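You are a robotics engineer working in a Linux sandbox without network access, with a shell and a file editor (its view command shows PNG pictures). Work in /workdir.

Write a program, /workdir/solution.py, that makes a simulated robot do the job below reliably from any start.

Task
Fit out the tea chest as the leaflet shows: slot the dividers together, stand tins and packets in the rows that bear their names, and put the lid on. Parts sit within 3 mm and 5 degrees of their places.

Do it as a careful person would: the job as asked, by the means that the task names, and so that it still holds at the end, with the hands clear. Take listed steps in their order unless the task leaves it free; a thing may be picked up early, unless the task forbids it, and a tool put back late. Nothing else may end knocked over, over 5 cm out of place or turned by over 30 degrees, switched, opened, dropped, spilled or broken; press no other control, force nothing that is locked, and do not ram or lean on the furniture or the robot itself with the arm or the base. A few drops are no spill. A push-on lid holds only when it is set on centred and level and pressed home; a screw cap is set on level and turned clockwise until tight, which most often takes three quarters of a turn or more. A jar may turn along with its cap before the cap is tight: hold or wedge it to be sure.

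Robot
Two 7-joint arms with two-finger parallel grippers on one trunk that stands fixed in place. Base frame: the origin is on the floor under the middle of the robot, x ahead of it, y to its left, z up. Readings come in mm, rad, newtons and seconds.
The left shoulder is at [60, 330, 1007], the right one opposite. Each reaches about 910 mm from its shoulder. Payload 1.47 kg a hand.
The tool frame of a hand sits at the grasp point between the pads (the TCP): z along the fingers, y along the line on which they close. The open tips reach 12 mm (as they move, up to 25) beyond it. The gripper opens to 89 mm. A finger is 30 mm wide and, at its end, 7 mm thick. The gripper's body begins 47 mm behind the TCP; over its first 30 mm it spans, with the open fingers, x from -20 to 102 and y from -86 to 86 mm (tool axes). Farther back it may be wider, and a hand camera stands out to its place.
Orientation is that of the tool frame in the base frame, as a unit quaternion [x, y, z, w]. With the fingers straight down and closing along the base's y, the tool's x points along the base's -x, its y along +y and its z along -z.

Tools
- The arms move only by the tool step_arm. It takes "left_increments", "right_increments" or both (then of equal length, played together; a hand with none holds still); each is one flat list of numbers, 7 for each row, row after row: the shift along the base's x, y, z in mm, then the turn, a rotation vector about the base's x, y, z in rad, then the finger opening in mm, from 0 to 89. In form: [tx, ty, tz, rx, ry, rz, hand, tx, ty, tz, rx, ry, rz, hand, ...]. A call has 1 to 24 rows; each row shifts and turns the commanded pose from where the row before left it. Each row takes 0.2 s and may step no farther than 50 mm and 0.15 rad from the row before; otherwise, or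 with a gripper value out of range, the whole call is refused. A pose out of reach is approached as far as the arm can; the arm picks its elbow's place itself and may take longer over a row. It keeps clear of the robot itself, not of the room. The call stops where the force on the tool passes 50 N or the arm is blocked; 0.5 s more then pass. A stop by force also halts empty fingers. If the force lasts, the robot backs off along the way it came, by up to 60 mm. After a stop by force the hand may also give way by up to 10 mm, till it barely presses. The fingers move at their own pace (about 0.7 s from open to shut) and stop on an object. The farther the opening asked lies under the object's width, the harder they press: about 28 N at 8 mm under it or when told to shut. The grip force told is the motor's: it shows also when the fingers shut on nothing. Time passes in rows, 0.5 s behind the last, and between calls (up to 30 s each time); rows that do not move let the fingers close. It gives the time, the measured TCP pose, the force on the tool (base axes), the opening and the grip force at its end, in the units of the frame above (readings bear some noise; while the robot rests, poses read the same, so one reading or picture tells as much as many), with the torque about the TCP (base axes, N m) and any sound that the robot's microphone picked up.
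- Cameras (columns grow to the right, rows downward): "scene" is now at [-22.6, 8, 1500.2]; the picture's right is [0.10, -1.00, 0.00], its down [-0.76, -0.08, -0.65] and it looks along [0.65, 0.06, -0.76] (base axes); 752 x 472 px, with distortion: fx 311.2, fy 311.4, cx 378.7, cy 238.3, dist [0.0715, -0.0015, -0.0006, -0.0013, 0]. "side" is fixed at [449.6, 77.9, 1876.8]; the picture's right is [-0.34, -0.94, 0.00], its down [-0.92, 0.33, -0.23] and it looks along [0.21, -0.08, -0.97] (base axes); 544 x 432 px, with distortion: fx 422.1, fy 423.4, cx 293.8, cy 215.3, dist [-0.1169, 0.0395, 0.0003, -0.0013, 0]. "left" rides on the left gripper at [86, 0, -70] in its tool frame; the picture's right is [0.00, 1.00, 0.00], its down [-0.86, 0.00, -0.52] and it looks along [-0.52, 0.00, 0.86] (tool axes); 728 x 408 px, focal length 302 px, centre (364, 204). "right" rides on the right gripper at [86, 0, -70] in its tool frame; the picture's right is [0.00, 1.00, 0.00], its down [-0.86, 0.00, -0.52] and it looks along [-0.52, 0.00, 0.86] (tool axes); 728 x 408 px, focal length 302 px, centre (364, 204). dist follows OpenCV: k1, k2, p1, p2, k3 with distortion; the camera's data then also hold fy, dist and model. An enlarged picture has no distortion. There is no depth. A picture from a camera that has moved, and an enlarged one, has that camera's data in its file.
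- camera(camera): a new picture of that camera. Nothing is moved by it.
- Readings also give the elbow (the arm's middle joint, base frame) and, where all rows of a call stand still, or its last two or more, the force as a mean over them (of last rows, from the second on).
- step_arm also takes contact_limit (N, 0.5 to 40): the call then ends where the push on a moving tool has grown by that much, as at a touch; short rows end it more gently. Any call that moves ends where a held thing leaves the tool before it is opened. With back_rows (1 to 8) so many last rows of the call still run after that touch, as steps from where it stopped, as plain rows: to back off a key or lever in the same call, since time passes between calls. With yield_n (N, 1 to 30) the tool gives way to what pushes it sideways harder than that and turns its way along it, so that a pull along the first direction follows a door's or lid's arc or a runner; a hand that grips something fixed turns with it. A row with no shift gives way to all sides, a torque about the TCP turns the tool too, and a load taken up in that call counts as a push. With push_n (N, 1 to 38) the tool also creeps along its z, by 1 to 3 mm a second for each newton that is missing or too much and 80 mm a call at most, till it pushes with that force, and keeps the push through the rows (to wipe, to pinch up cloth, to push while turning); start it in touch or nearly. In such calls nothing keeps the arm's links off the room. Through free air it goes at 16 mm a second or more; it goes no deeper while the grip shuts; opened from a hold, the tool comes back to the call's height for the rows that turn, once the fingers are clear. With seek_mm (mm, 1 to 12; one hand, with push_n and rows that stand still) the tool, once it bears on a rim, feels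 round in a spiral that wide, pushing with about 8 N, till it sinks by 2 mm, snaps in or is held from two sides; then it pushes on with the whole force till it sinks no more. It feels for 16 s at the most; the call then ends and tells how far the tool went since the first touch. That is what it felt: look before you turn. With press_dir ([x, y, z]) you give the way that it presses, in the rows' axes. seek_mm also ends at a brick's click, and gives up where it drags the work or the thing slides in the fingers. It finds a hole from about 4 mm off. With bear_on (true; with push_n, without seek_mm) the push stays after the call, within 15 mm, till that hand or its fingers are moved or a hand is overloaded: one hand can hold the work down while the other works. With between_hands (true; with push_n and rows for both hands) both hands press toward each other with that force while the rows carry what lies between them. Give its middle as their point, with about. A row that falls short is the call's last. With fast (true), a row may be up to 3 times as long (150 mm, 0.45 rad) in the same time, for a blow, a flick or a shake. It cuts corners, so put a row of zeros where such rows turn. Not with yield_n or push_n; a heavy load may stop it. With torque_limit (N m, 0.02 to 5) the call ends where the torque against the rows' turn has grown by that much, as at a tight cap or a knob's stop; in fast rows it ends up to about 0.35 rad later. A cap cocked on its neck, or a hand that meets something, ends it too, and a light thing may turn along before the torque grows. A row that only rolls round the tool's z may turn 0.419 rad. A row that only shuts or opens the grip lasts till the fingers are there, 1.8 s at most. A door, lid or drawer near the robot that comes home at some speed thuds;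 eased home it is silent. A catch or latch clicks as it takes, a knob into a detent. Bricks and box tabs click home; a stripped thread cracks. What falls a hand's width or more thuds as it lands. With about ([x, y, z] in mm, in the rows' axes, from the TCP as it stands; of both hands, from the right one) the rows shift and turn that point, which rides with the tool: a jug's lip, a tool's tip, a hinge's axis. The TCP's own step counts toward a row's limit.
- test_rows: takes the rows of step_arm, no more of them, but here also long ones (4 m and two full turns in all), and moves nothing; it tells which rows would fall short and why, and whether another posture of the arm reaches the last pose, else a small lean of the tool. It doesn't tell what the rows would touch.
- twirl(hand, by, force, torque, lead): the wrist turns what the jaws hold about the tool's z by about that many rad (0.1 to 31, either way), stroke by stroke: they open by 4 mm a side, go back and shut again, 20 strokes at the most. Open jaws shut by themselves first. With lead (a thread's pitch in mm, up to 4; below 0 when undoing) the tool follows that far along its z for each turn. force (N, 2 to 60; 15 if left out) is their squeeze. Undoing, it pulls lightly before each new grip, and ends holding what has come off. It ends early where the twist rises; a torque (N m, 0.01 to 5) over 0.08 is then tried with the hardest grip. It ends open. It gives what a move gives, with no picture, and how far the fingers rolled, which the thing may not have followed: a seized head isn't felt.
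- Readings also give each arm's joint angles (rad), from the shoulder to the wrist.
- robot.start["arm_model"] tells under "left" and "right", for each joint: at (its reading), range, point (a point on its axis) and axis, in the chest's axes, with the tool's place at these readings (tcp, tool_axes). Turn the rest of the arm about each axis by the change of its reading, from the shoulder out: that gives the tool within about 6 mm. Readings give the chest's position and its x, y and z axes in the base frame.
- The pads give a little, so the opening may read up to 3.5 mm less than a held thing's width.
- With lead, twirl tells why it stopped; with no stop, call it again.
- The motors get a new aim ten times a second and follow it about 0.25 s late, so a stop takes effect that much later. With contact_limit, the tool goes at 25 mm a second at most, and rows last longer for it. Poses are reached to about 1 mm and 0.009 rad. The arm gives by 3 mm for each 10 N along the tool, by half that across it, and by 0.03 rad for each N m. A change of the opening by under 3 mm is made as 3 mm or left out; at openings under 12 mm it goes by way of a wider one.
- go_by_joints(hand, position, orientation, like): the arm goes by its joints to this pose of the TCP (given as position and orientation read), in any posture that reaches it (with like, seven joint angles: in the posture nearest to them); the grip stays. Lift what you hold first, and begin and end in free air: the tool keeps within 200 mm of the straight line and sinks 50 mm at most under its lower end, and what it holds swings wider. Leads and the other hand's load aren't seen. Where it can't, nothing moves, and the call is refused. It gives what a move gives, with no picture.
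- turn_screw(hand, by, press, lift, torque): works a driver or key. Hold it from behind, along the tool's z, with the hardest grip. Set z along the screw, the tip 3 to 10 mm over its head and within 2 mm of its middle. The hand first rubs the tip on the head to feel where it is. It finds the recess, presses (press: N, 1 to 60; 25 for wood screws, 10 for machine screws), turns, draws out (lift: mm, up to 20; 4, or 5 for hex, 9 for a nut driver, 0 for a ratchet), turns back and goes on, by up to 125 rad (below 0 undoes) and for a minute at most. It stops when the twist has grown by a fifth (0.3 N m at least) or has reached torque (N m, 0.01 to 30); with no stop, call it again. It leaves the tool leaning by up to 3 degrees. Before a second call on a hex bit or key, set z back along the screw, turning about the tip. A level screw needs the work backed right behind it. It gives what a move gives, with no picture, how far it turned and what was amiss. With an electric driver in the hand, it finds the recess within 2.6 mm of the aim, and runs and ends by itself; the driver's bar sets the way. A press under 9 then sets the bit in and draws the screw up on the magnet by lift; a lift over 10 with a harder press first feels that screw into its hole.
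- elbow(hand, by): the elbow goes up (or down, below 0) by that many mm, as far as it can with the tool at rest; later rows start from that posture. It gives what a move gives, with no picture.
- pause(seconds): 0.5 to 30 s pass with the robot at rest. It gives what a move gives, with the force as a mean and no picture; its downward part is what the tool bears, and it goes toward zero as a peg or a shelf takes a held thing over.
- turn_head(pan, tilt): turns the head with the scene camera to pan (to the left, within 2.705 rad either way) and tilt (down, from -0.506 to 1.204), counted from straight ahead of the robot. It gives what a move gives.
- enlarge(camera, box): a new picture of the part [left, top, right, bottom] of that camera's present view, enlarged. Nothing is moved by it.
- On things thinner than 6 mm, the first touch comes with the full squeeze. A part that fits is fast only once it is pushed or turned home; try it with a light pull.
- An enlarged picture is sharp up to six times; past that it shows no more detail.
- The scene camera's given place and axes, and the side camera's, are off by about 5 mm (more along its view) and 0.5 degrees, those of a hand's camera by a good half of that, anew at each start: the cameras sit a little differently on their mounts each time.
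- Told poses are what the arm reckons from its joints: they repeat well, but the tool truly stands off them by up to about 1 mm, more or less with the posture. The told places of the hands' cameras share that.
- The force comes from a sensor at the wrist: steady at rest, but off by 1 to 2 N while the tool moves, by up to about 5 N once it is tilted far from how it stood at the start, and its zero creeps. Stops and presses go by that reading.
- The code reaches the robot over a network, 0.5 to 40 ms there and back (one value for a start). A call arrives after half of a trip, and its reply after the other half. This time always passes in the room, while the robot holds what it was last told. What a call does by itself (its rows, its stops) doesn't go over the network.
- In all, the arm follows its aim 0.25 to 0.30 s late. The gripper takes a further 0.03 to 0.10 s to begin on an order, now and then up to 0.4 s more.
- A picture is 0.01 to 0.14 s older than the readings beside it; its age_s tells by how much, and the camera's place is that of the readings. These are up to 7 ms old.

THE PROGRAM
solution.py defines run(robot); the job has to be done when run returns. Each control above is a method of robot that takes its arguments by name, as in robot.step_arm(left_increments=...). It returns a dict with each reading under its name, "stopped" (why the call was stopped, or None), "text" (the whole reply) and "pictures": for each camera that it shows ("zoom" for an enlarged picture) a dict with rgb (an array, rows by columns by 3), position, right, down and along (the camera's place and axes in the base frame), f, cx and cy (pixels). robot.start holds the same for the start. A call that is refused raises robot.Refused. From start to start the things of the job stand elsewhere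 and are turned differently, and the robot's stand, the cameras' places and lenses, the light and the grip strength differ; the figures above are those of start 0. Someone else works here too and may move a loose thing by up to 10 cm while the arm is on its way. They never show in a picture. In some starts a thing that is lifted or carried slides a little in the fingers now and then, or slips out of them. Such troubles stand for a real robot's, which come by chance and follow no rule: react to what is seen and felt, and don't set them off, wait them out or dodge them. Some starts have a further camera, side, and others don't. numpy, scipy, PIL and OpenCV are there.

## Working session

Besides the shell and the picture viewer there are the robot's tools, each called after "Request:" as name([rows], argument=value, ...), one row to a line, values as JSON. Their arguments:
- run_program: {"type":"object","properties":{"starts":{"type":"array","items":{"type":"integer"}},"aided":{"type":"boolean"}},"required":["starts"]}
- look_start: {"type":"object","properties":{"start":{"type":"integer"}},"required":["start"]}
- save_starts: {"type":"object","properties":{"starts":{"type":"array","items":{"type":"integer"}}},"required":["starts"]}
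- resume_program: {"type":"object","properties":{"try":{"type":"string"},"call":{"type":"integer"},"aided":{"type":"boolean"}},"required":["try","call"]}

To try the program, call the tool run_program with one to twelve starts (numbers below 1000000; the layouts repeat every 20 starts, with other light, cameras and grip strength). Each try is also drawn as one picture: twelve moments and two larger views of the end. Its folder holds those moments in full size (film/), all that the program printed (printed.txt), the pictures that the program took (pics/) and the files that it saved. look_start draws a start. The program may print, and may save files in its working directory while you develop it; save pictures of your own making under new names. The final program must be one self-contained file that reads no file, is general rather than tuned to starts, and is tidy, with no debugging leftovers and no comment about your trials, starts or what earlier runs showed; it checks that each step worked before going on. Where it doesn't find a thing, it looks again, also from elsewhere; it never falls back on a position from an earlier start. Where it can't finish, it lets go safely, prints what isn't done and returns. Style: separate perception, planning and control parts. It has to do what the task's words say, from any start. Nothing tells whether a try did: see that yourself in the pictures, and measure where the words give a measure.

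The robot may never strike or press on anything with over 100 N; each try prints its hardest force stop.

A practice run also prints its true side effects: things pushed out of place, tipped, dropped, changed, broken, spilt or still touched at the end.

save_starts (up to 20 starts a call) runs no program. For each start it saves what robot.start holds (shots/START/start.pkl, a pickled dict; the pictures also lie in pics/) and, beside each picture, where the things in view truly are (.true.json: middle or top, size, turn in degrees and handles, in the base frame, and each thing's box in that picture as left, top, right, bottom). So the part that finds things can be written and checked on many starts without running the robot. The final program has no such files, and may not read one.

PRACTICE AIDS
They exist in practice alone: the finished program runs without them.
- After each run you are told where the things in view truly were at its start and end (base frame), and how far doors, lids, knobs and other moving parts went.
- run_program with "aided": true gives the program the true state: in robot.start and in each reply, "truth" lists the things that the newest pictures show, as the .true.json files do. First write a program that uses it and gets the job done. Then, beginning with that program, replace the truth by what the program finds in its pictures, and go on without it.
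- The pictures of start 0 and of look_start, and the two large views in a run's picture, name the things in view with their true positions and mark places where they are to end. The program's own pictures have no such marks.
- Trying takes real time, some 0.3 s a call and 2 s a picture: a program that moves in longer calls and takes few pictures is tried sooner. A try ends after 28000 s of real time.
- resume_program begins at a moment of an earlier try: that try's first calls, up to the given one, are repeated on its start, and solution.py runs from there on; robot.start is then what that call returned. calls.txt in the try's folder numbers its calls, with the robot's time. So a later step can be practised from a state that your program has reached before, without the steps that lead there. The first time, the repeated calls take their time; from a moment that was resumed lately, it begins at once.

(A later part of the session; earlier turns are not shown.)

```bash
cd /workdir && python3 - <<'E'
import pickle,numpy as np
for r in ('003','004'):
    log=pickle.load(open(f'runs/{r}_start0/log.pkl','rb'))
    print(r,[(l['name'],l['cam'][0],round(l['pic']['f'])) for l in log])
print({k:v for k,v in log[0]['pic'].items() if k!='rgb'})
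z=[l for l in log if l['pic']['f']>400 and l['cam']=='left'][:1]+[l for l in log if l['pic']['f']>400 and l['cam']=='scene'][:2]
for l in z: print({k:v for k,v in l['pic'].items() if k!='rgb'}, l['pic']['rgb'].shape)
E
ls runs/002_start0 | head -30
```

```text
003 [('chest_top', 'l', 302), ('groove_l', 'l', 1465), ('groove_r', 'l', 1449), ('chest_close', 'l', 302), ('groove_close', 'l', 1559), ('long_top', 'l', 302), ('long_hold', 'l', 1465), ('long_tilt', 'l', 302), ('long_hold2', 'l', 1465), ('short_top', 'l', 302), ('short_hold', 'l', 1772), ('short_side', 'l', 302), ('short_side_z', 'l', 1465), ('lid_top', 'l', 302), ('lid_side', 'l', 302), ('knob', 'l', 1760), ('fing89', 'r', 302), ('fingz89', 'r', 999), ('own89', 'l', 302), ('fing45', 'r', 302), ('fingz45', 'r', 999), ('own45', 'l', 302), ('fing8', 'r', 302), ('fingz8', 'r', 999), ('own8', 'l', 302), ('fing_side', 'r', 302), ('fingz_side', 'r', 999)]
004 [('a0', 'l', 302), ('r0a', 'r', 302), ('rz0a', 'r', 1570), ('b0', 'l', 302), ('rz0b', 'r', 1570), ('c0', 'l', 302), ('rz0c', 'r', 1570), ('d0', 'l', 302), ('r0d', 'r', 302), ('e0', 'l', 302), ('s0e', 's', 1342), ('f0', 'l', 302), ('s0f', 's', 1342), ('g0', 'l', 302), ('a1', 'l', 302), ('r1a', 'r', 302), ('rz1a', 'r', 1570), ('b1', 'l', 302), ('rz1b', 'r', 1570), ('c1', 'l', 302), ('rz1c', 'r', 1570), ('d1', 'l', 302), ('r1d', 'r', 302), ('e1', 'l', 302), ('s1e', 's', 1342), ('f1', 'l', 302), ('s1f', 's', 1342), ('g1', 'l', 302)]
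{'position': array([781.4, -19.1, 855. ]), 'right': array([-0.9446, -0.0017, -0.3281]), 'down': array([-0.093 ,  0.9605,  0.2625]), 'along': array([ 0.3147,  0.2785, -0.9074]), 'f': 301.9, 'cx': 364.0, 'cy': 204.0, 'age_s': 0.092}
{'position': array([ -16.7,   -0. , 1509.3]), 'right': array([ 5.e-04, -1.e+00,  0.e+00]), 'down': array([-6.836e-01, -3.000e-04, -7.299e-01]), 'along': array([ 7.299e-01,  4.000e-04, -6.836e-01]), 'f': 1341.5, 'cx': 370.1, 'cy': 378.0, 'age_s': 0.098} (472, 752, 3)
{'position': array([-1.6700e+01,  1.0000e-01,  1.5093e+03]), 'right': array([ 5.e-04, -1.e+00,  0.e+00]), 'down': array([-6.836e-01, -4.000e-04, -7.299e-01]), 'along': array([ 7.299e-01,  4.000e-04, -6.836e-01]), 'f': 1341.5, 'cx': 370.1, 'cy': 378.0, 'age_s': 0.12} (472, 752, 3)
calls.txt
film
film.png
pics
printed.txt
solution.py
```

```bash
mkdir -p /workdir/src && cd /workdir && cat > src/00_head.py <<'E'
"""Fit out the tea chest: two long and three short dividers, twelve tins and packets, the lid.

Parts of this file: geometry, shapes, perception, planning, control, and the job itself.
Lengths are in mm, forces in N, angles in rad unless a name or a comment says degrees.
"""
import itertools

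import cv2
import numpy as np
from scipy.spatial.transform import Rotation

E
cat > src/10_geometry.py <<'E'

# ======================================================================================
# Geometry
# ======================================================================================

X, Y, Z = np.eye(3)
DEG = np.pi / 180


def unit(v):
    v = np.asarray(v, float)
    return v / np.maximum(np.linalg.norm(v, axis=-1, keepdims=True), 1e-12)


def length(v):
    return float(np.linalg.norm(v))


def turn(vector):
    """The rotation matrix (or matrices) of a rotation vector (or vectors)."""
    return Rotation.from_rotvec(vector).as_matrix()


def turn_of(matrix):
    return Rotation.from_matrix(matrix).as_rotvec()


def angle(a, b):
    return float(np.arccos(np.clip(unit(a) @ unit(b), -1, 1)))


def heading(v):
    return float(np.arctan2(v[1], v[0]))


class Pose:
    """A place p and axes R (as columns). Calling it maps own points to outer ones."""

    def __init__(self, p=(0, 0, 0), R=None):
        self.p = np.array(p, float)
        self.R = np.eye(3) if R is None else np.array(R, float)

    def __call__(self, points):
        return np.asarray(points, float) @ self.R.T + self.p

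    def __matmul__(self, other):
        return Pose(self(other.p), self.R @ other.R)

    def __add__(self, shift):
        return Pose(self.p + shift, self.R)

    def inverse(self):
        return Pose(-self.p @ self.R, self.R.T)

    def local(self, points):
        return (np.asarray(points, float) - self.p) @ self.R

    def turned(self, vector, about=None):
        """Turned by a rotation vector in outer axes, about a point (else its own place)."""
        about = self.p if about is None else about
        R = turn(vector)
        return Pose(about + R @ (self.p - about), R @ self.R)

    def turn_to(self, other):
        return turn_of(other.R @ self.R.T)

    def toward(self, other, share):
        return self.turned(share * self.turn_to(other)) + share * (other.p - self.p)

    x = property(lambda self: self.R[:, 0])
    y = property(lambda self: self.R[:, 1])
    z = property(lambda self: self.R[:, 2])


def level_pose(p, yaw=0.0):
    return Pose(p, turn(yaw * Z))


def axes_from(z, x):
    """Axes with this z, and x as near as can be to the given one."""
    z = unit(z)
    y = unit(np.cross(z, x))
    return np.column_stack([np.cross(y, z), y, z])

E
cat > dev/shim.py <<'E'

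# ---- development shim: records every call and reply ----
import pickle as _pk, time as _tm, traceback as _tb
class _Rec:
    def __init__(s, robot):
        s._r = robot; s.start = robot.start; s.Refused = robot.Refused; s.log = [('start', {}, robot.start)]; s.truth = robot.start.get('truth')
    def __getattr__(s, name):
        f = getattr(s._r, name)
        def call(**kw):
            try: r = f(**kw)
            except s.Refused as e:
                s.log.append((name, kw, 'REFUSED ' + str(e))); raise
            s.truth = r.get('truth', s.truth)
            q = dict(r)
            if q.get('pictures'):
                q['pictures'] = {k: dict(v, rgb=cv2.imencode('.png', v['rgb'], [cv2.IMWRITE_PNG_COMPRESSION, 1])[1]) for k, v in q['pictures'].items()}
            s.log.append((name, kw, q)); return r
        return call
_run = run
def run(robot):
    rec = _Rec(robot); t0 = _tm.process_time()
    try: _run(rec)
    except BaseException: print(_tb.format_exc()[-1500:])
    finally:
        _pk.dump(rec.log, open('log.pkl', 'wb')); print('calls', len(rec.log), 'pics', sum(l[0] in ('camera', 'enlarge') for l in rec.log), 'cpu', round(_tm.process_time() - t0))
E
cat > dev/e4.py <<'E'
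FLIP=np.diag([1.,-1,-1])
def ori(yaw=0,tilt=0): return turn(yaw*DEG*Z)@turn(-tilt*DEG*Y)@FLIP
def rolled(th,lean): return turn(-th*DEG*Y)@turn(-lean*DEG*X)@np.array([[0,-1,0],[-1,0,0],[0,0,-1.]]).T
def tipz(w): return np.sqrt(55**2-(w/2-8.6)**2)-29.9
def run(robot):
    np.set_printoptions(precision=1,suppress=True,linewidth=200)
    st=dict(robot.start); op={'left':88,'right':88}; out=open('notes.txt','w')
    def P(*a): print(*a,file=out,flush=True)
    def pose(h): return Pose(st[h+'_position'],Rotation.from_quat(st[h+'_orientation']).as_matrix())
    def F(h): return np.array(st[h+'_wrist_force'])
    def tr(name): return [(t['centre'],t['yaw'],t['tilt']) for t in robot.truth if t['name']==name]
    def go(h,T=None,o=None,step=40,hold=0,**kw):
        c=pose(h); T=T or c
        if o is not None: op[h]=o
        d=T.p-c.p; w=c.turn_to(T); n=int(max(np.ceil(length(d)/step),np.ceil(length(w)/.14),1))
        rows=[[*d/n,*w/n,op[h]]]*n+[[0]*6+[op[h]]]*hold
        for i in range(0,len(rows),24):
            st.update(robot.step_arm(**{h+'_increments':[float(x) for r in rows[i:i+24] for x in r]},**kw))
            if st['stopped']: P('STOP',st['stopped']); break
    def settle(h,T,n=2):
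        e=[]
        for i in range(n+1):
            go(h,T); e.append(np.round(np.r_[pose(h).p-T.p,1e3*T.turn_to(pose(h))],1))
        P('settle',*e)
    def joints(h,T,like):
        st.update(robot.go_by_joints(hand=h,position=list(T.p),orientation=list(Rotation.from_matrix(T.R).as_quat()),like=like)); P('joints',st['time_s'],st[h+'_joint angles'],st[h+'_elbow'],pose(h).p,st['stopped'])
    def zoom(box,cam='scene'): return robot.enlarge(camera=cam,box=box)
    L,R='left','right'
    joints(L,Pose([450,380,1000],rolled(0,0)),[0,-0.4,0,2.3,0,0.7,-1.5])
    joints(R,Pose([450,-480,1000],ori(0,10)),[0.4,-0.4,0,2.3,0,0.7,0.3])
    st.update(robot.turn_head(pan=0.0,tilt=0.8))
    pic=robot.camera(camera='scene')['pictures']['scene']; f,cx,cy=pic['f'],pic['cx'],pic['cy']; P(f,cx,cy)
    def sz(u,v,w): return zoom([int(cx+f*(u-w)),int(cy+f*(v-w*.628)),int(cx+f*(u+w)),int(cy+f*(v+w*.628))])
    zoom([0,0,752,472]); sz(0,0,.6); sz(-.33,.05,.22); sz(-.03,.03,.22); sz(.27,.05,.22)
    r=robot.test_rows(left_increments=[300,-300,-100,0,0,0,50, 300,0,0,0,0,0,50]); P({k:v for k,v in r.items() if k not in('truth',)})
    r=robot.test_rows(left_increments=[100,-100,-100,0,0,0,50]); P({k:v for k,v in r.items() if k not in('truth',)})
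    # right hand over the goods
    go(R,Pose([600,-275,920],ori(0,25)),o=64); robot.camera(camera=R)
    go(R,Pose([597,-236,815],ori(0,0))); robot.camera(camera=R); zoom([244,140,484,275],R)
    go(R,Pose([597,-388,815],ori(0,0))); robot.camera(camera=R); zoom([244,140,484,275],R)
    go(R,Pose([599,-388,900],ori(0,0)))
    for T in(Pose([640,30,900],ori(0,15)),Pose([600,-40,880],ori(80,25))): go(R,T); robot.camera(camera=R)
    go(R,Pose([600,-230,900],ori(90,15))); robot.camera(camera=R); P('rq',st['right_joint angles'])
    go(R,Pose([560,-330,950],ori(45,15)))
    for T in(Pose([640,50,900],ori(0,15)),Pose([640,110,880],ori(-85,25))): go(L,T,o=22); robot.camera(camera=L)
    go(R,Pose([640,-260,880],ori(90,20))); P('rq',st['right_joint angles'])
    for k,(x,th,dep) in enumerate(((819,19,10),(859,32,9))):
        y=40; Rm=rolled(th,15); zt=Rm[:,2]; ph=11*DEG
        up=np.array([-np.sin(ph),0,np.cos(ph)]); nn=np.array([np.cos(ph),0,np.sin(ph)]); foot=np.array([x+0.6,y,728.6])
        A=foot+up*(28-dep)-3*nn; B=foot+up*28+3*nn; c=-Rm[:,1]
        T=Pose(A+c*((B-A)@c)/2-24.5*zt,Rm)
        go(L,T+(-90*zt+[-20,0,20]),o=22); robot.camera(camera=L); go(L,T+(-30*zt+[-6,0,8])); robot.camera(camera=L)
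        go(L,T,step=10); settle(L,T,1); F0=F(L); robot.camera(camera=L)
        def show(t): P(t,pose(L).p-T.p,'F',F(L)-F0,'op',st['left_opening'],tr('long divider')[k],tr('short divider')[0][0])
        def rel(d,**kw): go(L,pose(L)+d,**kw)
        rel([0,0,0],o=13); show('o13'); rel([0,0,0],o=0); show('o0')
        for i in range(14):
            f_=F(L)-F0; dz=0 if i<1 else 1.2
            rel([np.clip(.25*f_[0],-2.5,2.5)-(0.5 if 0<i<6 else 0),.1*f_[1],dz]); show(i)
        rel([-5,0,22],step=8); show('out'); robot.camera(camera=L)
        X0=636+66*k
        go(L,pose(L)+[-20,0,15]); T=Pose([X0,46,820],rolled(0,15)); go(L,T,step=25); settle(L,T,3); show('over')
        robot.camera(camera=L); sz(-.03,.03,.2); robot.camera(camera=R); zoom([224,125,504,282],R)
        for d in([0,.5,0],[0,.5,0],[0,-.5,0],[0,-.5,0],[0,-.5,0],[.5,0,0],[.5,0,0],[-.5,0,0],[-.5,0,0],[0,0,-.5],[0,0,-.5],[0,0,.5],[0,0,.5]):
            if k: break
            a=pose(L).p; rel(d); P('small',d,pose(L).p-a,F(L)-F0)
        # tilt in, with the true pose
        cc,yw,tl=tr('long divider')[k]; off=np.array(cc)-pose(L).p; P('off',off,tl)
        T=Pose(np.array([X0,40,790])-off,T.R); go(L,T); settle(L,T,1); F0=F(L); M0=np.array(st['left_moment'])
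        for i in range(16):
            rel([0,0,-2]); show(i); P('     M',np.array(st['left_moment'])*100-M0*100)
            if i in(7,):
                robot.camera(camera=L); sz(-.03,.03,.2); robot.camera(camera=R)
                for d in(1,1,1,1,-1,-1,-1,-1,-1,-1,-1,-1,1,1,1,1): rel([0,d,0]); show(f'side{d}')
                sz(-.03,.03,.2)
        rel([0,0,0],o=22); rel([0,0,60]); robot.camera(camera=L); sz(-.03,.03,.2)
E
cat src/00_head.py src/10_geometry.py dev/e4.py dev/shim.py > solution.py
```

```text
(no output)
```

Request:
run_program(starts=[21], aided=true)

```text
start 21: the program ran to its end; ended at 153 s after 203 calls; force stops 0; side effects: none; picture: runs/006_start21/film.png
truly, at the start (base frame, mm): milk tin middle [769.0, -160.0, 752.0], turned -90.0 degrees; milk tin middle [684.0, -312.0, 752.0], turned -90.0 degrees; milk tin middle [599.0, -160.0, 752.0], turned -90.0 degrees; cocoa tin middle [769.0, -236.0, 754.0], turned -90.0 degrees; cocoa tin middle [684.0, -388.0, 754.0], turned -90.0 degrees; cocoa tin middle [599.0, -236.0, 754.0], turned -90.0 degrees; tea packet middle [769.0, -312.0, 753.0], turned -90.0 degrees; tea packet middle [684.0, -160.0, 753.0], turned -90.0 degrees; tea packet middle [599.0, -312.0, 753.0], turned -90.0 degrees; sugar packet middle [769.0, -388.0, 753.0], turned -90.0 degrees; sugar packet middle [684.0, -236.0, 753.0], turned -90.0 degrees; sugar packet middle [599.0, -388.0, 753.0], turned -90.0 degrees; long divider middle [819.0, 40.0, 742.0], turned -90.0 degrees; long divider middle [859.0, 40.0, 742.0], turned -90.0 degrees; short divider middle [558.0, 345.0, 742.0], turned -90.0 degrees; short divider middle [594.0, 345.0, 742.0], turned -90.0 degrees
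truly, at the end (base frame, mm): milk tin middle [769.0, -160.0, 752.0], turned -90.0 degrees; milk tin middle [684.0, -312.0, 752.0], turned -90.0 degrees; milk tin middle [599.0, -160.0, 752.0], turned -90.0 degrees; cocoa tin middle [769.0, -236.0, 754.0], turned -90.0 degrees; cocoa tin middle [684.0, -388.0, 754.0], turned -90.0 degrees; cocoa tin middle [599.0, -236.0, 754.0], turned -90.0 degrees; tea packet middle [769.0, -312.0, 753.0], turned -90.0 degrees; tea packet middle [684.0, -160.0, 753.0], turned -90.0 degrees; tea packet middle [599.0, -312.0, 753.0], turned -90.0 degrees; sugar packet middle [769.0, -388.0, 753.0], turned -90.0 degrees; sugar packet middle [684.0, -236.0, 753.0], turned -90.0 degrees; sugar packet middle [599.0, -388.0, 753.0], turned -90.0 degrees; long divider middle [636.0, 39.0, 762.0], turned -90.0 degrees; long divider middle [702.0, 39.0, 762.0], turned -90.0 degrees; short divider middle [558.0, 345.0, 742.0], turned -90.0 degrees; short divider middle [594.0, 345.0, 742.0], turned -90.0 degrees
calls 204 pics 44 cpu 2
```

```bash
cd /workdir && tr -s ' ' < runs/006_start21/notes.txt | sed -e 's/\.0\b//g' | cut -c1-420 | awk '/^ M/{printf " %s",$0;next}{printf "\n%s",$0}' | head -130; ls -la runs/006_start21 | head; ls runs/006_start21/pics | head -5
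```

```text
joints 2 [-0.094, -0.274, -0.03, 2.231, -0.01, 1.189, -1.686] [31.2, 329, 1303] [450. 380.5 999.6] None
joints 5.5 [0.15, -0.363, -0.496, 2.309, -0.134, 0.991, -0.269] [4, -364, 1297] [ 449.5 -480.3 1000.4] None
322.7 378.7 238.3
{'stopped': None, 'text': 'left hand would fall short: row 1, 2 (row 1: the arm is stretched; short by 29 mm and 0 rad; no clear posture reaches the last pose from here)', 'left hand would fall short': 'row 1, 2 (row 1: the arm is stretched; short by 29 mm and 0 rad; no clear posture reaches the last pose from here)', 'pictures': {}}
{'stopped': None, 'text': 'every row is in reach', 'every row is in reach': '', 'pictures': {}}
rq [-0.251, 0.337, 0.382, 1.855, 0.166, 0.955, -1.555]
rq [-0.293, 0.49, 0.353, 1.709, 0.225, 0.974, -1.677]
settle [ 0.6 -0.1 0.9 -5.8 -6.8 -0.9] [ 0. -0.5 0. 3. 1.8 -0.5]
o13 [-0.3 -0.7 0. ] F [0. 0.3 0. ] op 12.8 ([818, 40, 742], -90, 4) [558, 345, 742]
o0 [-0.1 -0.7 0.2] F [ 2.2 -0.2 1.4] op 6.7 ([817, 40, 742], -90, 13) [558, 345, 742]
0 [-0.3 -0.7 0.4] F [0.1 0.4 2.8] op 6.7 ([817, 40, 742], -90, 13) [558, 345, 742]
1 [-0.4 -0.8 0.3] F [1.8 0.4 1.3] op 6.7 ([817, 40, 743], -90, 14) [558, 345, 742]
2 [-0.5 -0.7 0.5] F [ 2.6 -0.3 0.6] op 6.7 ([817, 40, 743], -90, 14) [558, 345, 742]
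3 [-0.7 -0.7 0.7] F [ 3.1 -0.6 -0.7] op 6.7 ([817, 40, 743], -90, 14) [558, 345, 742]
4 [-0.7 -0.8 1.5] F [ 1. 0.3 -2.8] op 6.4 ([817, 40, 743], -90, 15) [558, 345, 742]
5 [-0.7 -0.8 1.8] F [-0.1 0.5 -6.3] op 6.4 ([817, 40, 744], -90, 15) [558, 345, 742]
6 [-0.6 -2.1 8.7] F [-2.9 0.2 -2.4] op 6.4 ([817, 39, 751], -90, 16) [558, 345, 742]
7 [-1.1 -1.9 8.8] F [-2.5 -0.7 -1.8] op 6.4 ([817, 39, 751], -90, 16) [558, 345, 742]
8 [-1.7 -1.6 8.9] F [-1.2 -1.8 -1.5] op 6.4 ([816, 39, 751], -90, 16) [558, 345, 742]
9 [-1.8 0.3 10.2] F [-2.4 -0.6 -0.3] op 6.4 ([816, 41, 752], -90, 17) [558, 345, 742]
10 [-2.3 -0.6 11.5] F [-1.1 0.4 -0.7] op 6.4 ([816, 40, 754], -90, 17) [558, 345, 742]
11 [-2.7 -0.7 12.8] F [-0.7 -0.2 -0.3] op 6.4 ([815, 40, 755], -90, 17) [558, 345, 742]
12 [-2.8 -0.9 13.9] F [-0.2 -0.1 -0.2] op 6.1 ([815, 40, 756], -89, 18) [558, 345, 742]
13 [-2.8 -0.7 15. ] F [-0.1 0.2 -0.2] op 6.1 ([816, 40, 757], -89, 18) [558, 345, 742]
out [-7.9 -0.5 37.3] F [-0.2 0.2 -0.2] op 6.1 ([810, 40, 779], -89, 18) [558, 345, 742]
settle [ 0.3 0.3 0.3 -5. 5.8 0.7] [ 0.3 -0.8 0.3 3.8 -3. -1. ] [-0.6 0.3 -0.2 3.8 -3. -1. ] [ 0.6 0.4 0.5 -7.8 5.4 -2.1]
over [0.6 0.4 0.5] F [0.7 0.4 0.9] op 6.1 ([636, 41, 792], -90, 3) [558, 345, 742]
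small [0, 0.5, 0] [-0.2 -0.1 -0.3] [0.7 0.4 0.6]
small [0, 0.5, 0] [0.1 0. 0. ] [0.7 0.4 0.6]
small [0, -0.5, 0] [0. 0. 0.] [0.6 0.5 0.6]
small [0, -0.5, 0] [0. 0. 0.] [0.7 0.5 0.5]
small [0, -0.5, 0] [ 0. -1.2 0.1] [0.7 0.6 0.5]
small [0.5, 0, 0] [ 0. 0.1 -0.1] [0.6 0.5 0.5]
small [0.5, 0, 0] [ 1. 0.1 -0.2] [0.6 0.5 0.3]
small [-0.5, 0, 0] [-0.2 0. 0. ] [0.6 0.5 0.3]
small [-0.5, 0, 0] [-1. 0. -0.3] [0.5 0.5 0.2]
small [0, 0, -0.5] [0.1 0. 0.1] [0.5 0.4 0.2]
small [0, 0, -0.5] [ 0. 0. -1.3] [0.7 0.4 0.1]
small [0, 0, 0.5] [-0.1 0.1 1.1] [0.4 0.6 0.2]
small [0, 0, 0.5] [ 0.1 0. -0.1] [0.5 0.5 0.2]
off [ -0.4 -5.4 -28.5] 3
settle [-0.3 0. 0. 3.8 -3. -1. ] [ 0. 0. 0.2 -6.4 4.4 0.8]
0 [ 0.3 -0.1 -2.3] F [-0.1 0.2 -0.1] op 6.1 ([636, 40, 787], -90, 3) [558, 345, 742]  M [-3. -2. 1.]
1 [ 1.1 -0.2 -4.6] F [ 0.1 0.1 -0.5] op 6.1 ([637, 40, 785], -90, 3) [558, 345, 742]  M [-3. 1. 0.]
2 [ 1.1 -0.2 -5.7] F [ 0.1 0. -0.2] op 6.1 ([637, 40, 784], -90, 3) [558, 345, 742]  M [ 1. 1. -1.]
3 [ 1.1 -0.2 -8.1] F [ 0.1 0.1 -0.2] op 6.1 ([637, 40, 782], -90, 3) [558, 345, 742]  M [-1. 1. 0.]
4 [ 0.8 -0.2 -10.6] F [ 0. 0. -0.3] op 6.1 ([637, 40, 779], -90, 3) [558, 345, 742]  M [-1. 1. 1.]
5 [ 0.5 -0.4 -12. ] F [ 0.1 0. -0.3] op 6.1 ([637, 40, 778], -90, 3) [558, 345, 742]  M [-1. 1. 1.]
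6 [ 0.8 -0.4 -14.2] F [ 0. 0.2 -0.3] op 6.1 ([637, 39, 775], -90, 3) [558, 345, 742]  M [-4. -1. 0.]
7 [ 0.6 -0.2 -16.6] F [ 0.1 0. -0.4] op 6.1 ([637, 39, 773], -90, 3) [558, 345, 742]  M [0. 1. 0.]
side1 [ 0.4 0.8 -15.7] F [ 0. 0.1 -0.3] op 6.1 ([637, 41, 774], -90, 3) [558, 345, 742]
side1 [ 0.5 2. -16.2] F [ 0. 0.2 -0.5] op 6.1 ([637, 42, 774], -90, 3) [558, 345, 742]
side1 [ 0.7 3.1 -16.1] F [ 0.2 0.1 -0.4] op 6.1 ([637, 43, 774], -90, 3) [558, 345, 742]
side1 [ 0.7 4. -15.9] F [ 0. 0. -0.4] op 6.1 ([637, 44, 774], -90, 3) [558, 345, 742]
side-1 [ 0.4 3.2 -16.3] F [-0.2 0.1 -0.3] op 6.1 ([637, 43, 774], -90, 3) [558, 345, 742]
side-1 [ 0.5 1.9 -16.4] F [-0.4 -0.1 -0.3] op 6.1 ([637, 42, 773], -90, 3) [558, 345, 742]
side-1 [ 0.7 0.8 -16.5] F [-0.4 0.1 -0.3] op 6.1 ([637, 41, 773], -90, 3) [558, 345, 742]
side-1 [ 0.7 -0.2 -16.3] F [-0.5 0.1 -0.2] op 6.1 ([637, 40, 773], -90, 3) [558, 345, 742]
side-1 [ 0.5 -0.9 -16.4] F [-0.6 0.6 -0.2] op 6.1 ([637, 39, 773], -90, 3) [558, 345, 742]
side-1 [ 0.7 -0.9 -16.3] F [-0.8 2.3 0.2] op 6.1 ([637, 39, 773], -90, 3) [558, 345, 742]
side-1 [ 0.9 -1. -16.2] F [-1.2 4. 0.5] op 6.1 ([637, 39, 774], -90, 3) [558, 345, 742]
side-1 [ 1.3 -1.9 -16. ] F [-1.1 4.3 0.7] op 6.1 ([638, 38, 774], -90, 3) [558, 345, 742]
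side1 [ 0.5 -2. -16.2] F [ 0.3 2.9 -0.1] op 6.1 ([637, 38, 774], -90, 3) [558, 345, 742]
side1 [ 0.6 -1.9 -16.2] F [ 0.4 1.7 -0.6] op 6.1 ([637, 38, 774], -90, 3) [558, 345, 742]
side1 [ 0.4 -1.5 -16.2] F [ 0. 0.2 -0.2] op 6.1 ([637, 38, 774], -90, 3) [558, 345, 742]
side1 [ 0.4 0. -16.4] F [ 0.3 0.1 -0.2] op 6.1 ([637, 40, 773], -90, 3) [558, 345, 742]
8 [ 0.7 0. -18.4] F [0.2 0.1 0. ] op 6.1 ([637, 40, 771], -90, 3) [558, 345, 742]  M [ 0. 3. -1.]
9 [ 0.5 -0.4 -20.6] F [-0.1 -0.1 -0.2] op 6.1 ([637, 39, 769], -90, 3) [558, 345, 742]  M [ 2. -2. 1.]
10 [ 0.6 -0.7 -21.1] F [ 0.1 -0.6 0.9] op 6.1 ([637, 39, 769], -90, 3) [558, 345, 742]  M [ 9. 2. -1.]
11 [ 0.4 -0.8 -23.4] F [-0.1 -2.3 1.6] op 6.1 ([637, 39, 766], -90, 4) [558, 345, 742]  M [11. -2. 1.]
12 [ 0.4 -1. -24.9] F [ 0.1 -2.6 1.9] op 6.1 ([637, 39, 765], -90, 4) [558, 345, 742]  M [16. -2. -1.]
13 [ 0. -1.1 -27.5] F [ 0.2 -2.9 2. ] op 6.1 ([636, 39, 762], -90, 6) [558, 345, 742]  M [16. -3. -4.]
14 [ 0. -1.1 -27.6] F [-0.4 -2.2 4.2] op 6.1 ([636, 39, 762], -90, 6) [558, 345, 742]  M [16. 0. -4.]
15 [ 0.1 -1.1 -27.7] F [-1.7 -1.2 7.1] op 6.1 ([637, 39, 762], -90, 6) [558, 345, 742]  M [13. 5. -4.]
settle [-0. -0.2 0.5 5.8 2. 2.7] [-0.2 -0.7 -0.4 -3.7 1. 0.1]
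o13 [-0.1 -0.7 -0.1] F [0.3 0. 0. ] op 12.8 ([858, 40, 742], -90, 5) [558, 345, 742]
o0 [-0.4 -0.5 1. ] F [-1.3 -0.5 1.9] op 9 ([857, 40, 742], -90, 12) [558, 345, 742]
0 [-0.5 -0.5 1.1] F [-1.7 -0.6 2.5] op 9 ([857, 40, 742], -90, 13) [558, 345, 742]
1 [-0.8 -0.5 1.2] F [ 1.9 -1.7 0. ] op 8.3 ([857, 40, 742], -90, 13) [558, 345, 742]
2 [-1. -0.5 1.2] F [ 1.6 -1.3 -0.4] op 8.3 ([857, 40, 743], -90, 14) [558, 345, 742]
3 [-1.2 -0.5 1.5] F [ 1.6 -1.2 -2. ] op 8.3 ([857, 40, 743], -90, 15) [558, 345, 742]
4 [-1.7 -0.7 2.2] F [ 1.8 -1. -4. ] op 8 ([857, 40, 743], -90, 16) [558, 345, 742]
5 [-2.1 -0.6 2.7] F [ 2.2 -1.1 -5.9] op 8 ([857, 40, 744], -90, 17) [558, 345, 742]
6 [-2.1 -0.6 3.2] F [-2.1 1.8 -6.7] op 8 ([856, 40, 744], -90, 17) [558, 345, 742]
7 [-1.4 -2.4 13.1] F [-3.2 -0.5 -1.5] op 8 ([858, 39, 753], -91, 18) [558, 345, 742]
8 [-1.8 -2.5 13. ] F [-2.9 0.6 -1.5] op 8 ([857, 39, 753], -91, 19) [558, 345, 742]
9 [-3.2 -2.3 12.7] F [-2.7 -0.5 -1.5] op 7.7 ([856, 39, 753], -90, 21) [558, 345, 742]
10 [-3.7 -2.3 13.1] F [-2.6 -0.3 -1.8] op 7 ([856, 39, 754], -90, 22) [558, 345, 742]
11 [-4.5 -2.1 13.3] F [-2.3 -1.4 -2.1] op 7 ([855, 39, 754], -90, 23) [558, 345, 742]
12 [-4.5 -0.8 16. ] F [-2.6 -0.1 -1. ] op 6.7 ([856, 40, 757], -90, 25) [558, 345, 742]
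13 [-5.5 -0.7 15.4] F [0.3 0.1 0. ] op 6.4 ([856, 40, 756], -89, 29) [558, 345, 742]
out [-10.7 -0.9 37.2] F [-0.2 0.1 -0.4] op 6.4 ([851, 40, 778], -89, 29) [558, 345, 742]
settle [ 0. 0.1 0.1 0.8 -0.4 -2.8] [ 0. 0.2 0.1 0.8 -0.4 -2.8] [ 0. 0.2 -0.2 -0.4 -0.5 7.2] [ 0. 0.1 -0.2 -0.4 -1.6 -1.2]
over [ 0. 0.1 -0.2] F [1.3 0.1 0.8] op 6.1 ([702, 41, 787], -91, 4) [558, 345, 742]
off [ 0. -5.1 -32.8] 4
settle [ 0.1 0.5 0. -0.6 -1.4 0.2] [ 0. 0.5 0. -0.4 1.2 -1.6]
0 [ 0.2 0.4 -2.5] F [0.2 0.3 0. ] op 6.1 ([702, 40, 787], -91, 4) [558, 345, 742]  M [-4. 4. -1.]
1 [ 0.1 0.5 -4.4] F [ 0.5 -0.1 -0.4] op 6.1 ([702, 40, 786], -91, 4) [558, 345, 742]  M [ 1. 8. -3.]
2 [-0.1 0.2 -5.7] F [ 0.2 -0.1 -0.2] op 6.1 ([702, 40, 784], -91, 4) [558, 345, 742]  M [ 2. 3. -1.]
3 [ 0.4 0.5 -7.8] F [0.2 0.3 0.2] op 6.1 ([702, 40, 782], -90, 4) [558, 345, 742]  M [-6. 1. 1.]
4 [ 0.3 0.4 -9.9] F [ 0.5 -0.2 0.5] op 6.1 ([702, 40, 780], -90, 3) [558, 345, 742]  M [-6. -2. 7.]
5 [ -0.5 0.6 -12.2] F [ 0.7 0.3 -0.2] op 6.1 ([702, 40, 778], -90, 3) [558, 345, 742]  M [0. 3. 3.]
6 [ -0.3 0.3 -13.7] F [ 0.5 -0.1 -0.2] op 6.1 ([702, 40, 776], -90, 3) [558, 345, 742]  M [0. 0. 3.]
7 [ -0.3 0.6 -15.9] F [ 0.3 -0.3 0. ] op 6.1 ([702, 40, 774], -90, 3) [558, 345, 742]  M [4. 1. 1.]
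side1 [ -0.1 1.4 -15.9] F [ 0.4 -0.1 0. ] op 6.1 ([702, 41, 774], -90, 3) [558, 345, 742]
side1 [ -0.2 2.7 -16.2] F [-0.1 -0.1 0. ] op 6.1 ([702, 42, 774], -90, 3) [558, 345, 742]
side1 [ 0. 3.6 -16.1] F [ 0. -0.3 -0.3] op 6.1 ([702, 43, 774], -90, 3) [558, 345, 742]
side1 [ -0.2 4.6 -16. ] F [-0.2 -0.3 -0.3] op 6.1 ([702, 44, 774], -90, 3) [558, 345, 742]
side-1 [ -0.3 3.2 -15.8] F [-0.1 -0.2 -0.3] op 6.1 ([702, 43, 774], -90, 3) [558, 345, 742]
side-1 [ 0. 2.1 -16.1] F [ 0.2 -0.1 -0.1] op 6.1 ([702, 42, 774], -90, 3) [558, 345, 742]
side-1 [ 0.1 0.9 -16.2] F [0.1 0. 0. ] op 6.1 ([702, 41, 774], -90, 3) [558, 345, 742]
side-1 [ 0. 0.1 -16.5] F [ 0. -0.1 -0.2] op 6.1 ([702, 40, 773], -90, 3) [558, 345, 742]
side-1 [ 0. -1. -16.6] F [ 0. 0. -0.2] op 6.1 ([702, 39, 773], -90, 3) [558, 345, 742]
side-1 [ 0.2 -1.6 -15.7] F [ 0.1 0.5 -0.2] op 6.1 ([702, 38, 774], -90, 3) [558, 345, 742]
side-1 [ 0.4 -1.6 -15.7] F [-0.1 2.1 0.3] op 6.1 ([702, 38, 774], -90, 3) [558, 345, 742]
side-1 [ 0.6 -1.7 -15.5] F [-0.4 3.7 0.7] op 6.1 ([703, 38, 774], -90, 3) [558, 345, 742]
side1 [ 0. -1.7 -15.5] F [0.5 2.1 0.1] op 6.1 ([702, 38, 774], -90, 3) [558, 345, 742]
side1 [ 0.2 -1.5 -16.1] F [0.1 1.8 1. ] op 6.1 ([702, 38, 774], -90, 3) [558, 345, 742]
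side1 [ -0.1 -1.1 -16.2] F [ 0.1 -0.1 0.1] op 6.1 ([702, 39, 774], -90, 3) [558, 345, 742]
side1 [ 0.2 0.4 -16.5] F [ 0.3 -0.2 -0.1] op 6.1 ([702, 40, 773], -90, 3) [558, 345, 742]
8 [ 0. 0.3 -17.5] F [ 0.2 -0.1 -0.3] op 6.1 ([702, 40, 772], -90, 3) [558, 345, 742]  M [-1. 4. 0.]
9 [ 0.2 0.4 -20.1] F [ 0. 0.1 -0.4] op 6.1 ([702, 40, 770], -90, 3) [558, 345, 742]  M [-3. 0. 2.]
10 [ -0.3 0.1 -21.7] F [ 1.8 -2.1 1.4] op 6.1 ([702, 40, 768], -90, 3) [558, 345, 742]  M [ 6. -2. 0.]
11 [ -0.3 -0.5 -23.7] F [ 0.9 -2.3 1.7] op 6.1 ([702, 40, 766], -90, 4) [558, 345, 742]  M [6. 3. 1.]
12 [ -0.2 -0.2 -25.2] F [ 1.3 -2.7 1.8] op 6.1 ([702, 40, 765], -90, 5) [558, 345, 742]  M [10. 5. 0.]
13 [ -0.5 -0.6 -27.5] F [ 1.2 -2.7 1.9] op 6.1 ([702, 40, 763], -90, 6) [558, 345, 742]  M [9. 3. 0.]
14 [ -0.4 -0.6 -27.6] F [-0.3 -1.8 4.3] op 6.1 ([702, 40, 762], -90, 6) [558, 345, 742]  M [7. 6. 1.]
15 [ -0.2 -0.7 -27.7] F [-1.3 -1.1 6.8] op 6.1 ([702, 39, 762], -90, 6) [558, 345, 742]  M [ 2. 12. 1.]total 23480
drwxr-xr-x  4 agent agent     4096 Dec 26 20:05 .
drwxr-xr-x 10 agent agent     4096 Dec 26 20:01 ..
-rw-r--r--  1 agent agent     3954 Jan  1  1970 calls.txt
drwxr-xr-x  2 agent agent     4096 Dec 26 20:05 film
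-rw-r--r--  1 agent agent  1305953 Jan  1  1970 film.png
-rw-r--r--  1 agent agent 22681082 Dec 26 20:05 log.pkl
-rw-r--r--  1 agent agent    13015 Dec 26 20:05 notes.txt
drwxr-xr-x  2 agent agent     4096 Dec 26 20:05 pics
-rw-r--r--  1 agent agent       24 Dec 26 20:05 printed.txt
000_left.json
000_left.png
000_right.json
000_right.png
000_scene.json
```

```bash
cd /workdir && cat > dev/logs.py <<'E'
import pickle,cv2,numpy as np,glob
def load(run):
    d=glob.glob(f'/workdir/runs/{run}*')[0]
    log=pickle.load(open(d+'/log.pkl','rb'))
    return log
def decode(r):
    r=dict(r)
    if r.get('pictures'): r['pictures']={k:dict(v,rgb=cv2.imdecode(v['rgb'],1) if v['rgb'].ndim<3 else v['rgb']) for k,v in r['pictures'].items()}
    return r
def shots(run):
    """[(call index, camera, picture, readings)]"""
    st={}; out=[]
    for i,(n,kw,r) in enumerate(load(run)):
        if isinstance(r,str): continue
        st.update({k:v for k,v in r.items() if k!='pictures'})
        if n in('camera','enlarge'):
            p=decode(r)['pictures']; out.append((i,kw['camera'],p.get('zoom') or p[kw['camera']],dict(st)))
    return out
def sheet(ims,cols,name='v/a.png',w=None):
    h0,w0=ims[0].shape[:2]
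    if w: h0,w0=int(h0*w/w0),w
    ims=[cv2.resize(i,(w0,h0),interpolation=cv2.INTER_AREA) for i in ims]
    while len(ims)%cols: ims.append(ims[0]*0)
    cv2.imwrite('/workdir/'+name,np.vstack([np.hstack(ims[i:i+cols]) for i in range(0,len(ims),cols)])[:,:,::-1])
E
python3 - <<'E'
import sys; sys.path.insert(0,'/workdir/dev')
from logs import *
S=shots('006')
for k,(i,c,p,st) in enumerate(S): print(k,i,c[0],round(p['f']),end=' | ')
sheet([S[k][2]['rgb'] for k in(1,2,3,4,5,6)],2)
sheet([S[k][2]['rgb'] for k in(7,8,9,10,11,12,13,15)],2,'v/b.png')
E
head -5 runs/006_start21/calls.txt
```

```text
0 4 s 323 | 1 5 s 334 | 2 6 s 633 | 3 7 s 1697 | 4 8 s 1713 | 5 9 s 1694 | 6 13 r 302 | 7 15 r 302 | 8 16 r 912 | 9 18 r 302 | 10 19 r 912 | 11 22 r 302 | 12 24 r 302 | 13 26 r 302 | 14 29 l 302 | 15 31 l 302 | 16 34 l 302 | 17 36 l 302 | 18 40 l 302 | 19 58 l 302 | 20 65 l 302 | 21 66 s 1882 | 22 67 r 302 | 23 68 r 784 | 24 93 l 302 | 25 94 s 1882 | 26 95 r 302 | 27 112 s 1882 | 28 123 l 302 | 29 124 s 1882 | 30 126 l 302 | 31 128 l 302 | 32 132 l 302 | 33 150 l 302 | 34 157 l 302 | 35 158 s 1882 | 36 159 r 302 | 37 160 r 784 | 38 172 l 302 | 39 173 s 1882 | 40 174 r 302 | 41 191 s 1882 | 42 202 l 302 | 43 203 s 1882 | 1 2.0 s go_by_joints
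2 5.5 s go_by_joints
3 6.6 s turn_head
4 6.6 s camera
5 6.6 s enlarge
```

View /workdir/v/a.png

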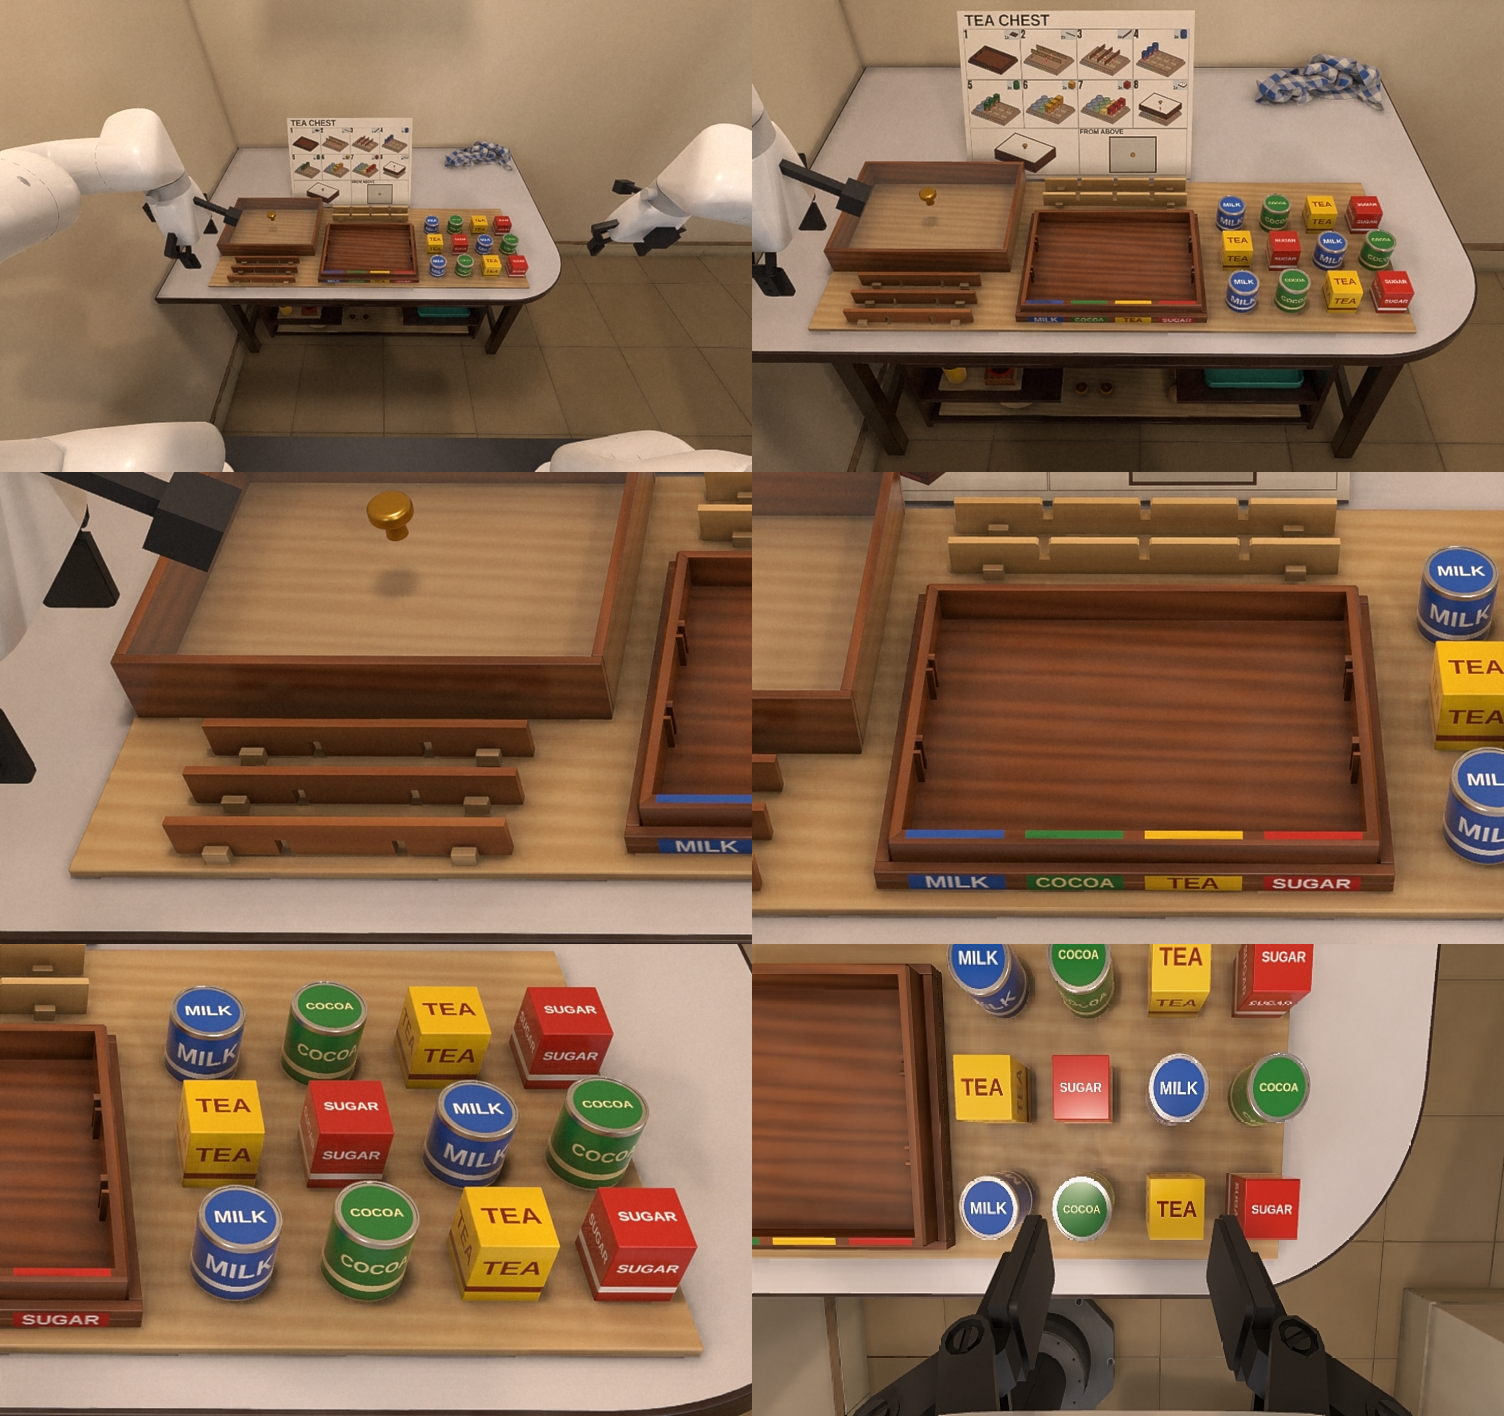

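View /workdir/v/b.png

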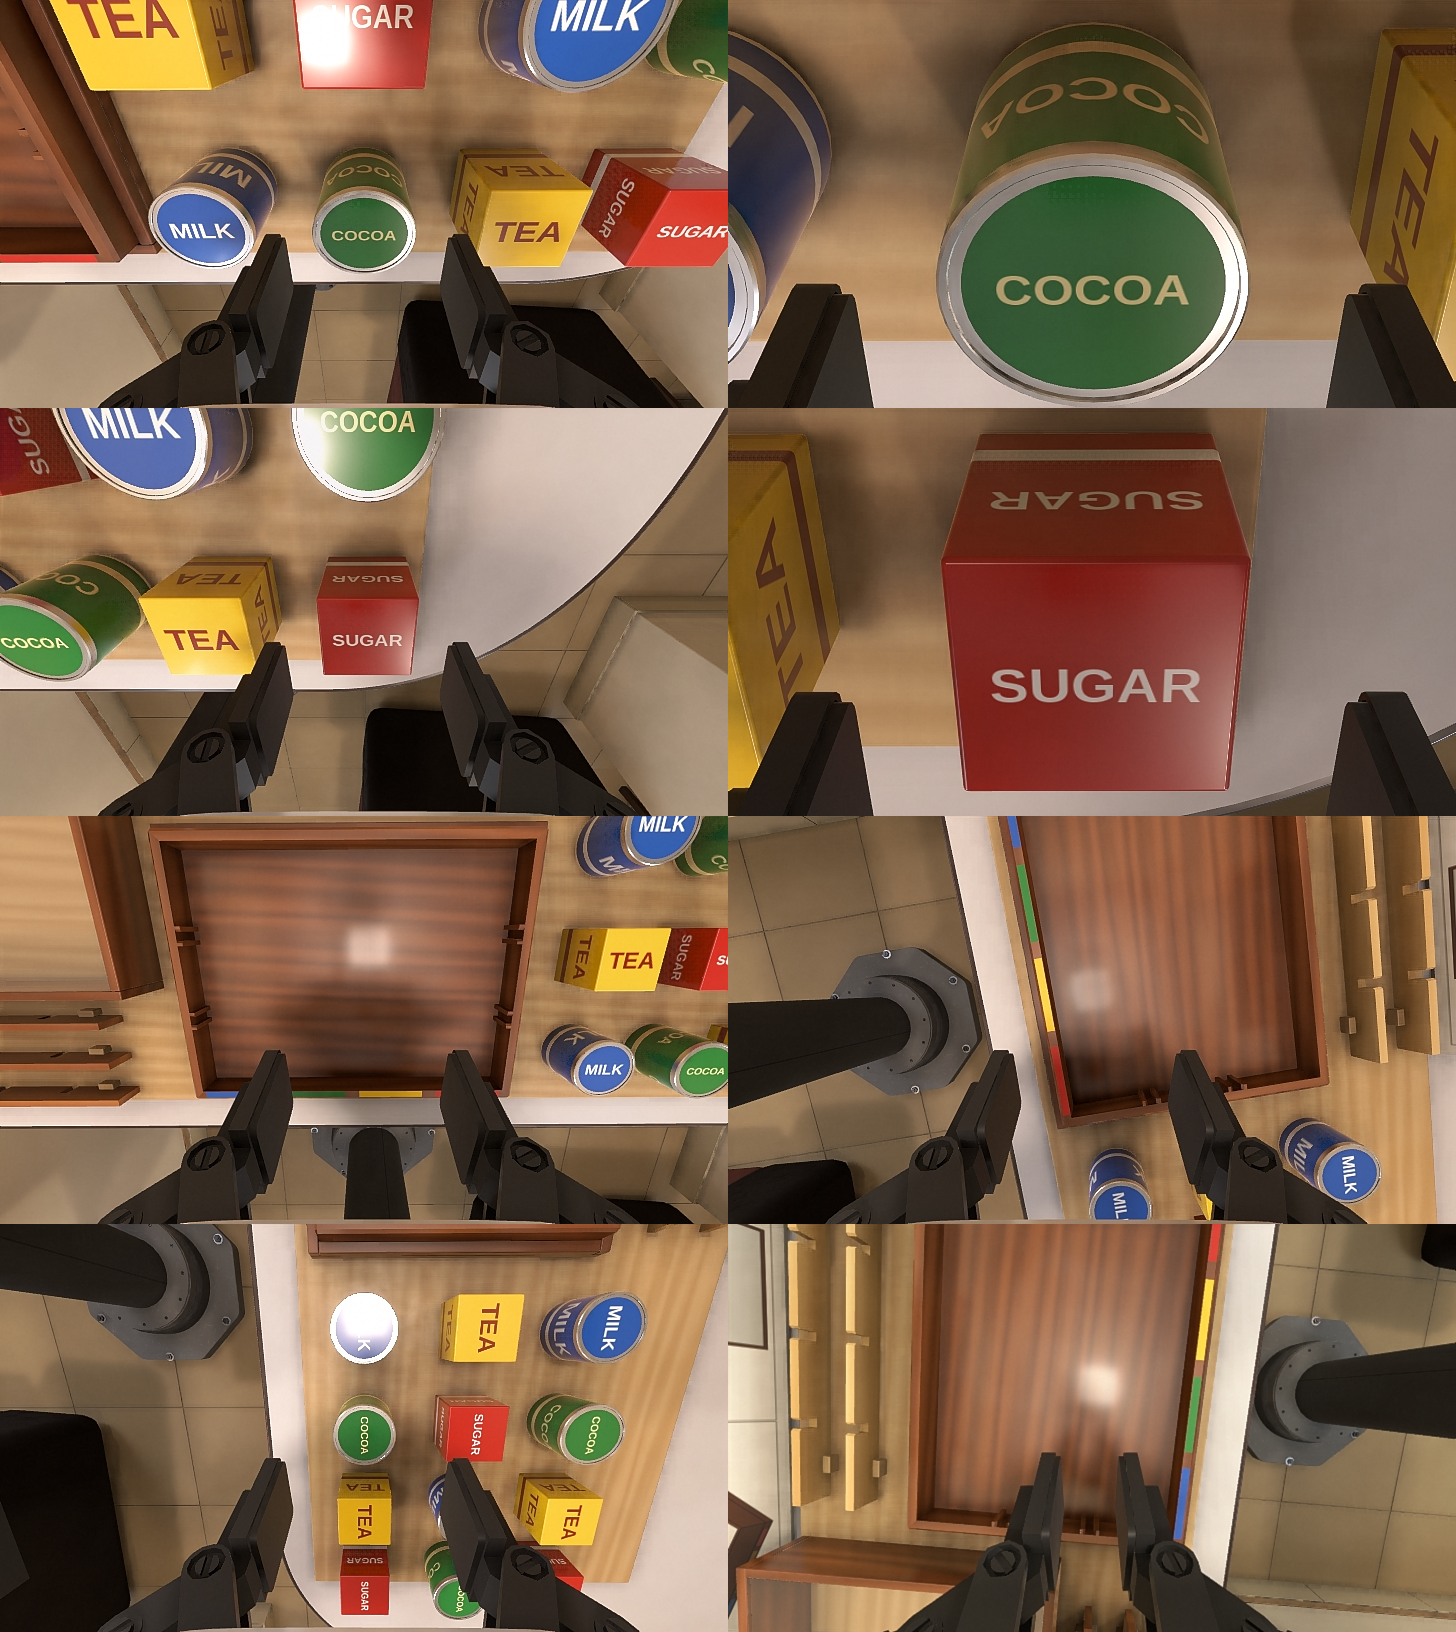

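```bash
cd /workdir && python3 - <<'E'
import sys; sys.path.insert(0,'/workdir/dev')
from logs import *
S=shots('006')
sheet([S[k][2]['rgb'] for k in(17,18,20,21,22,23,31,39)],2)
E
```

```text
(no output)
```

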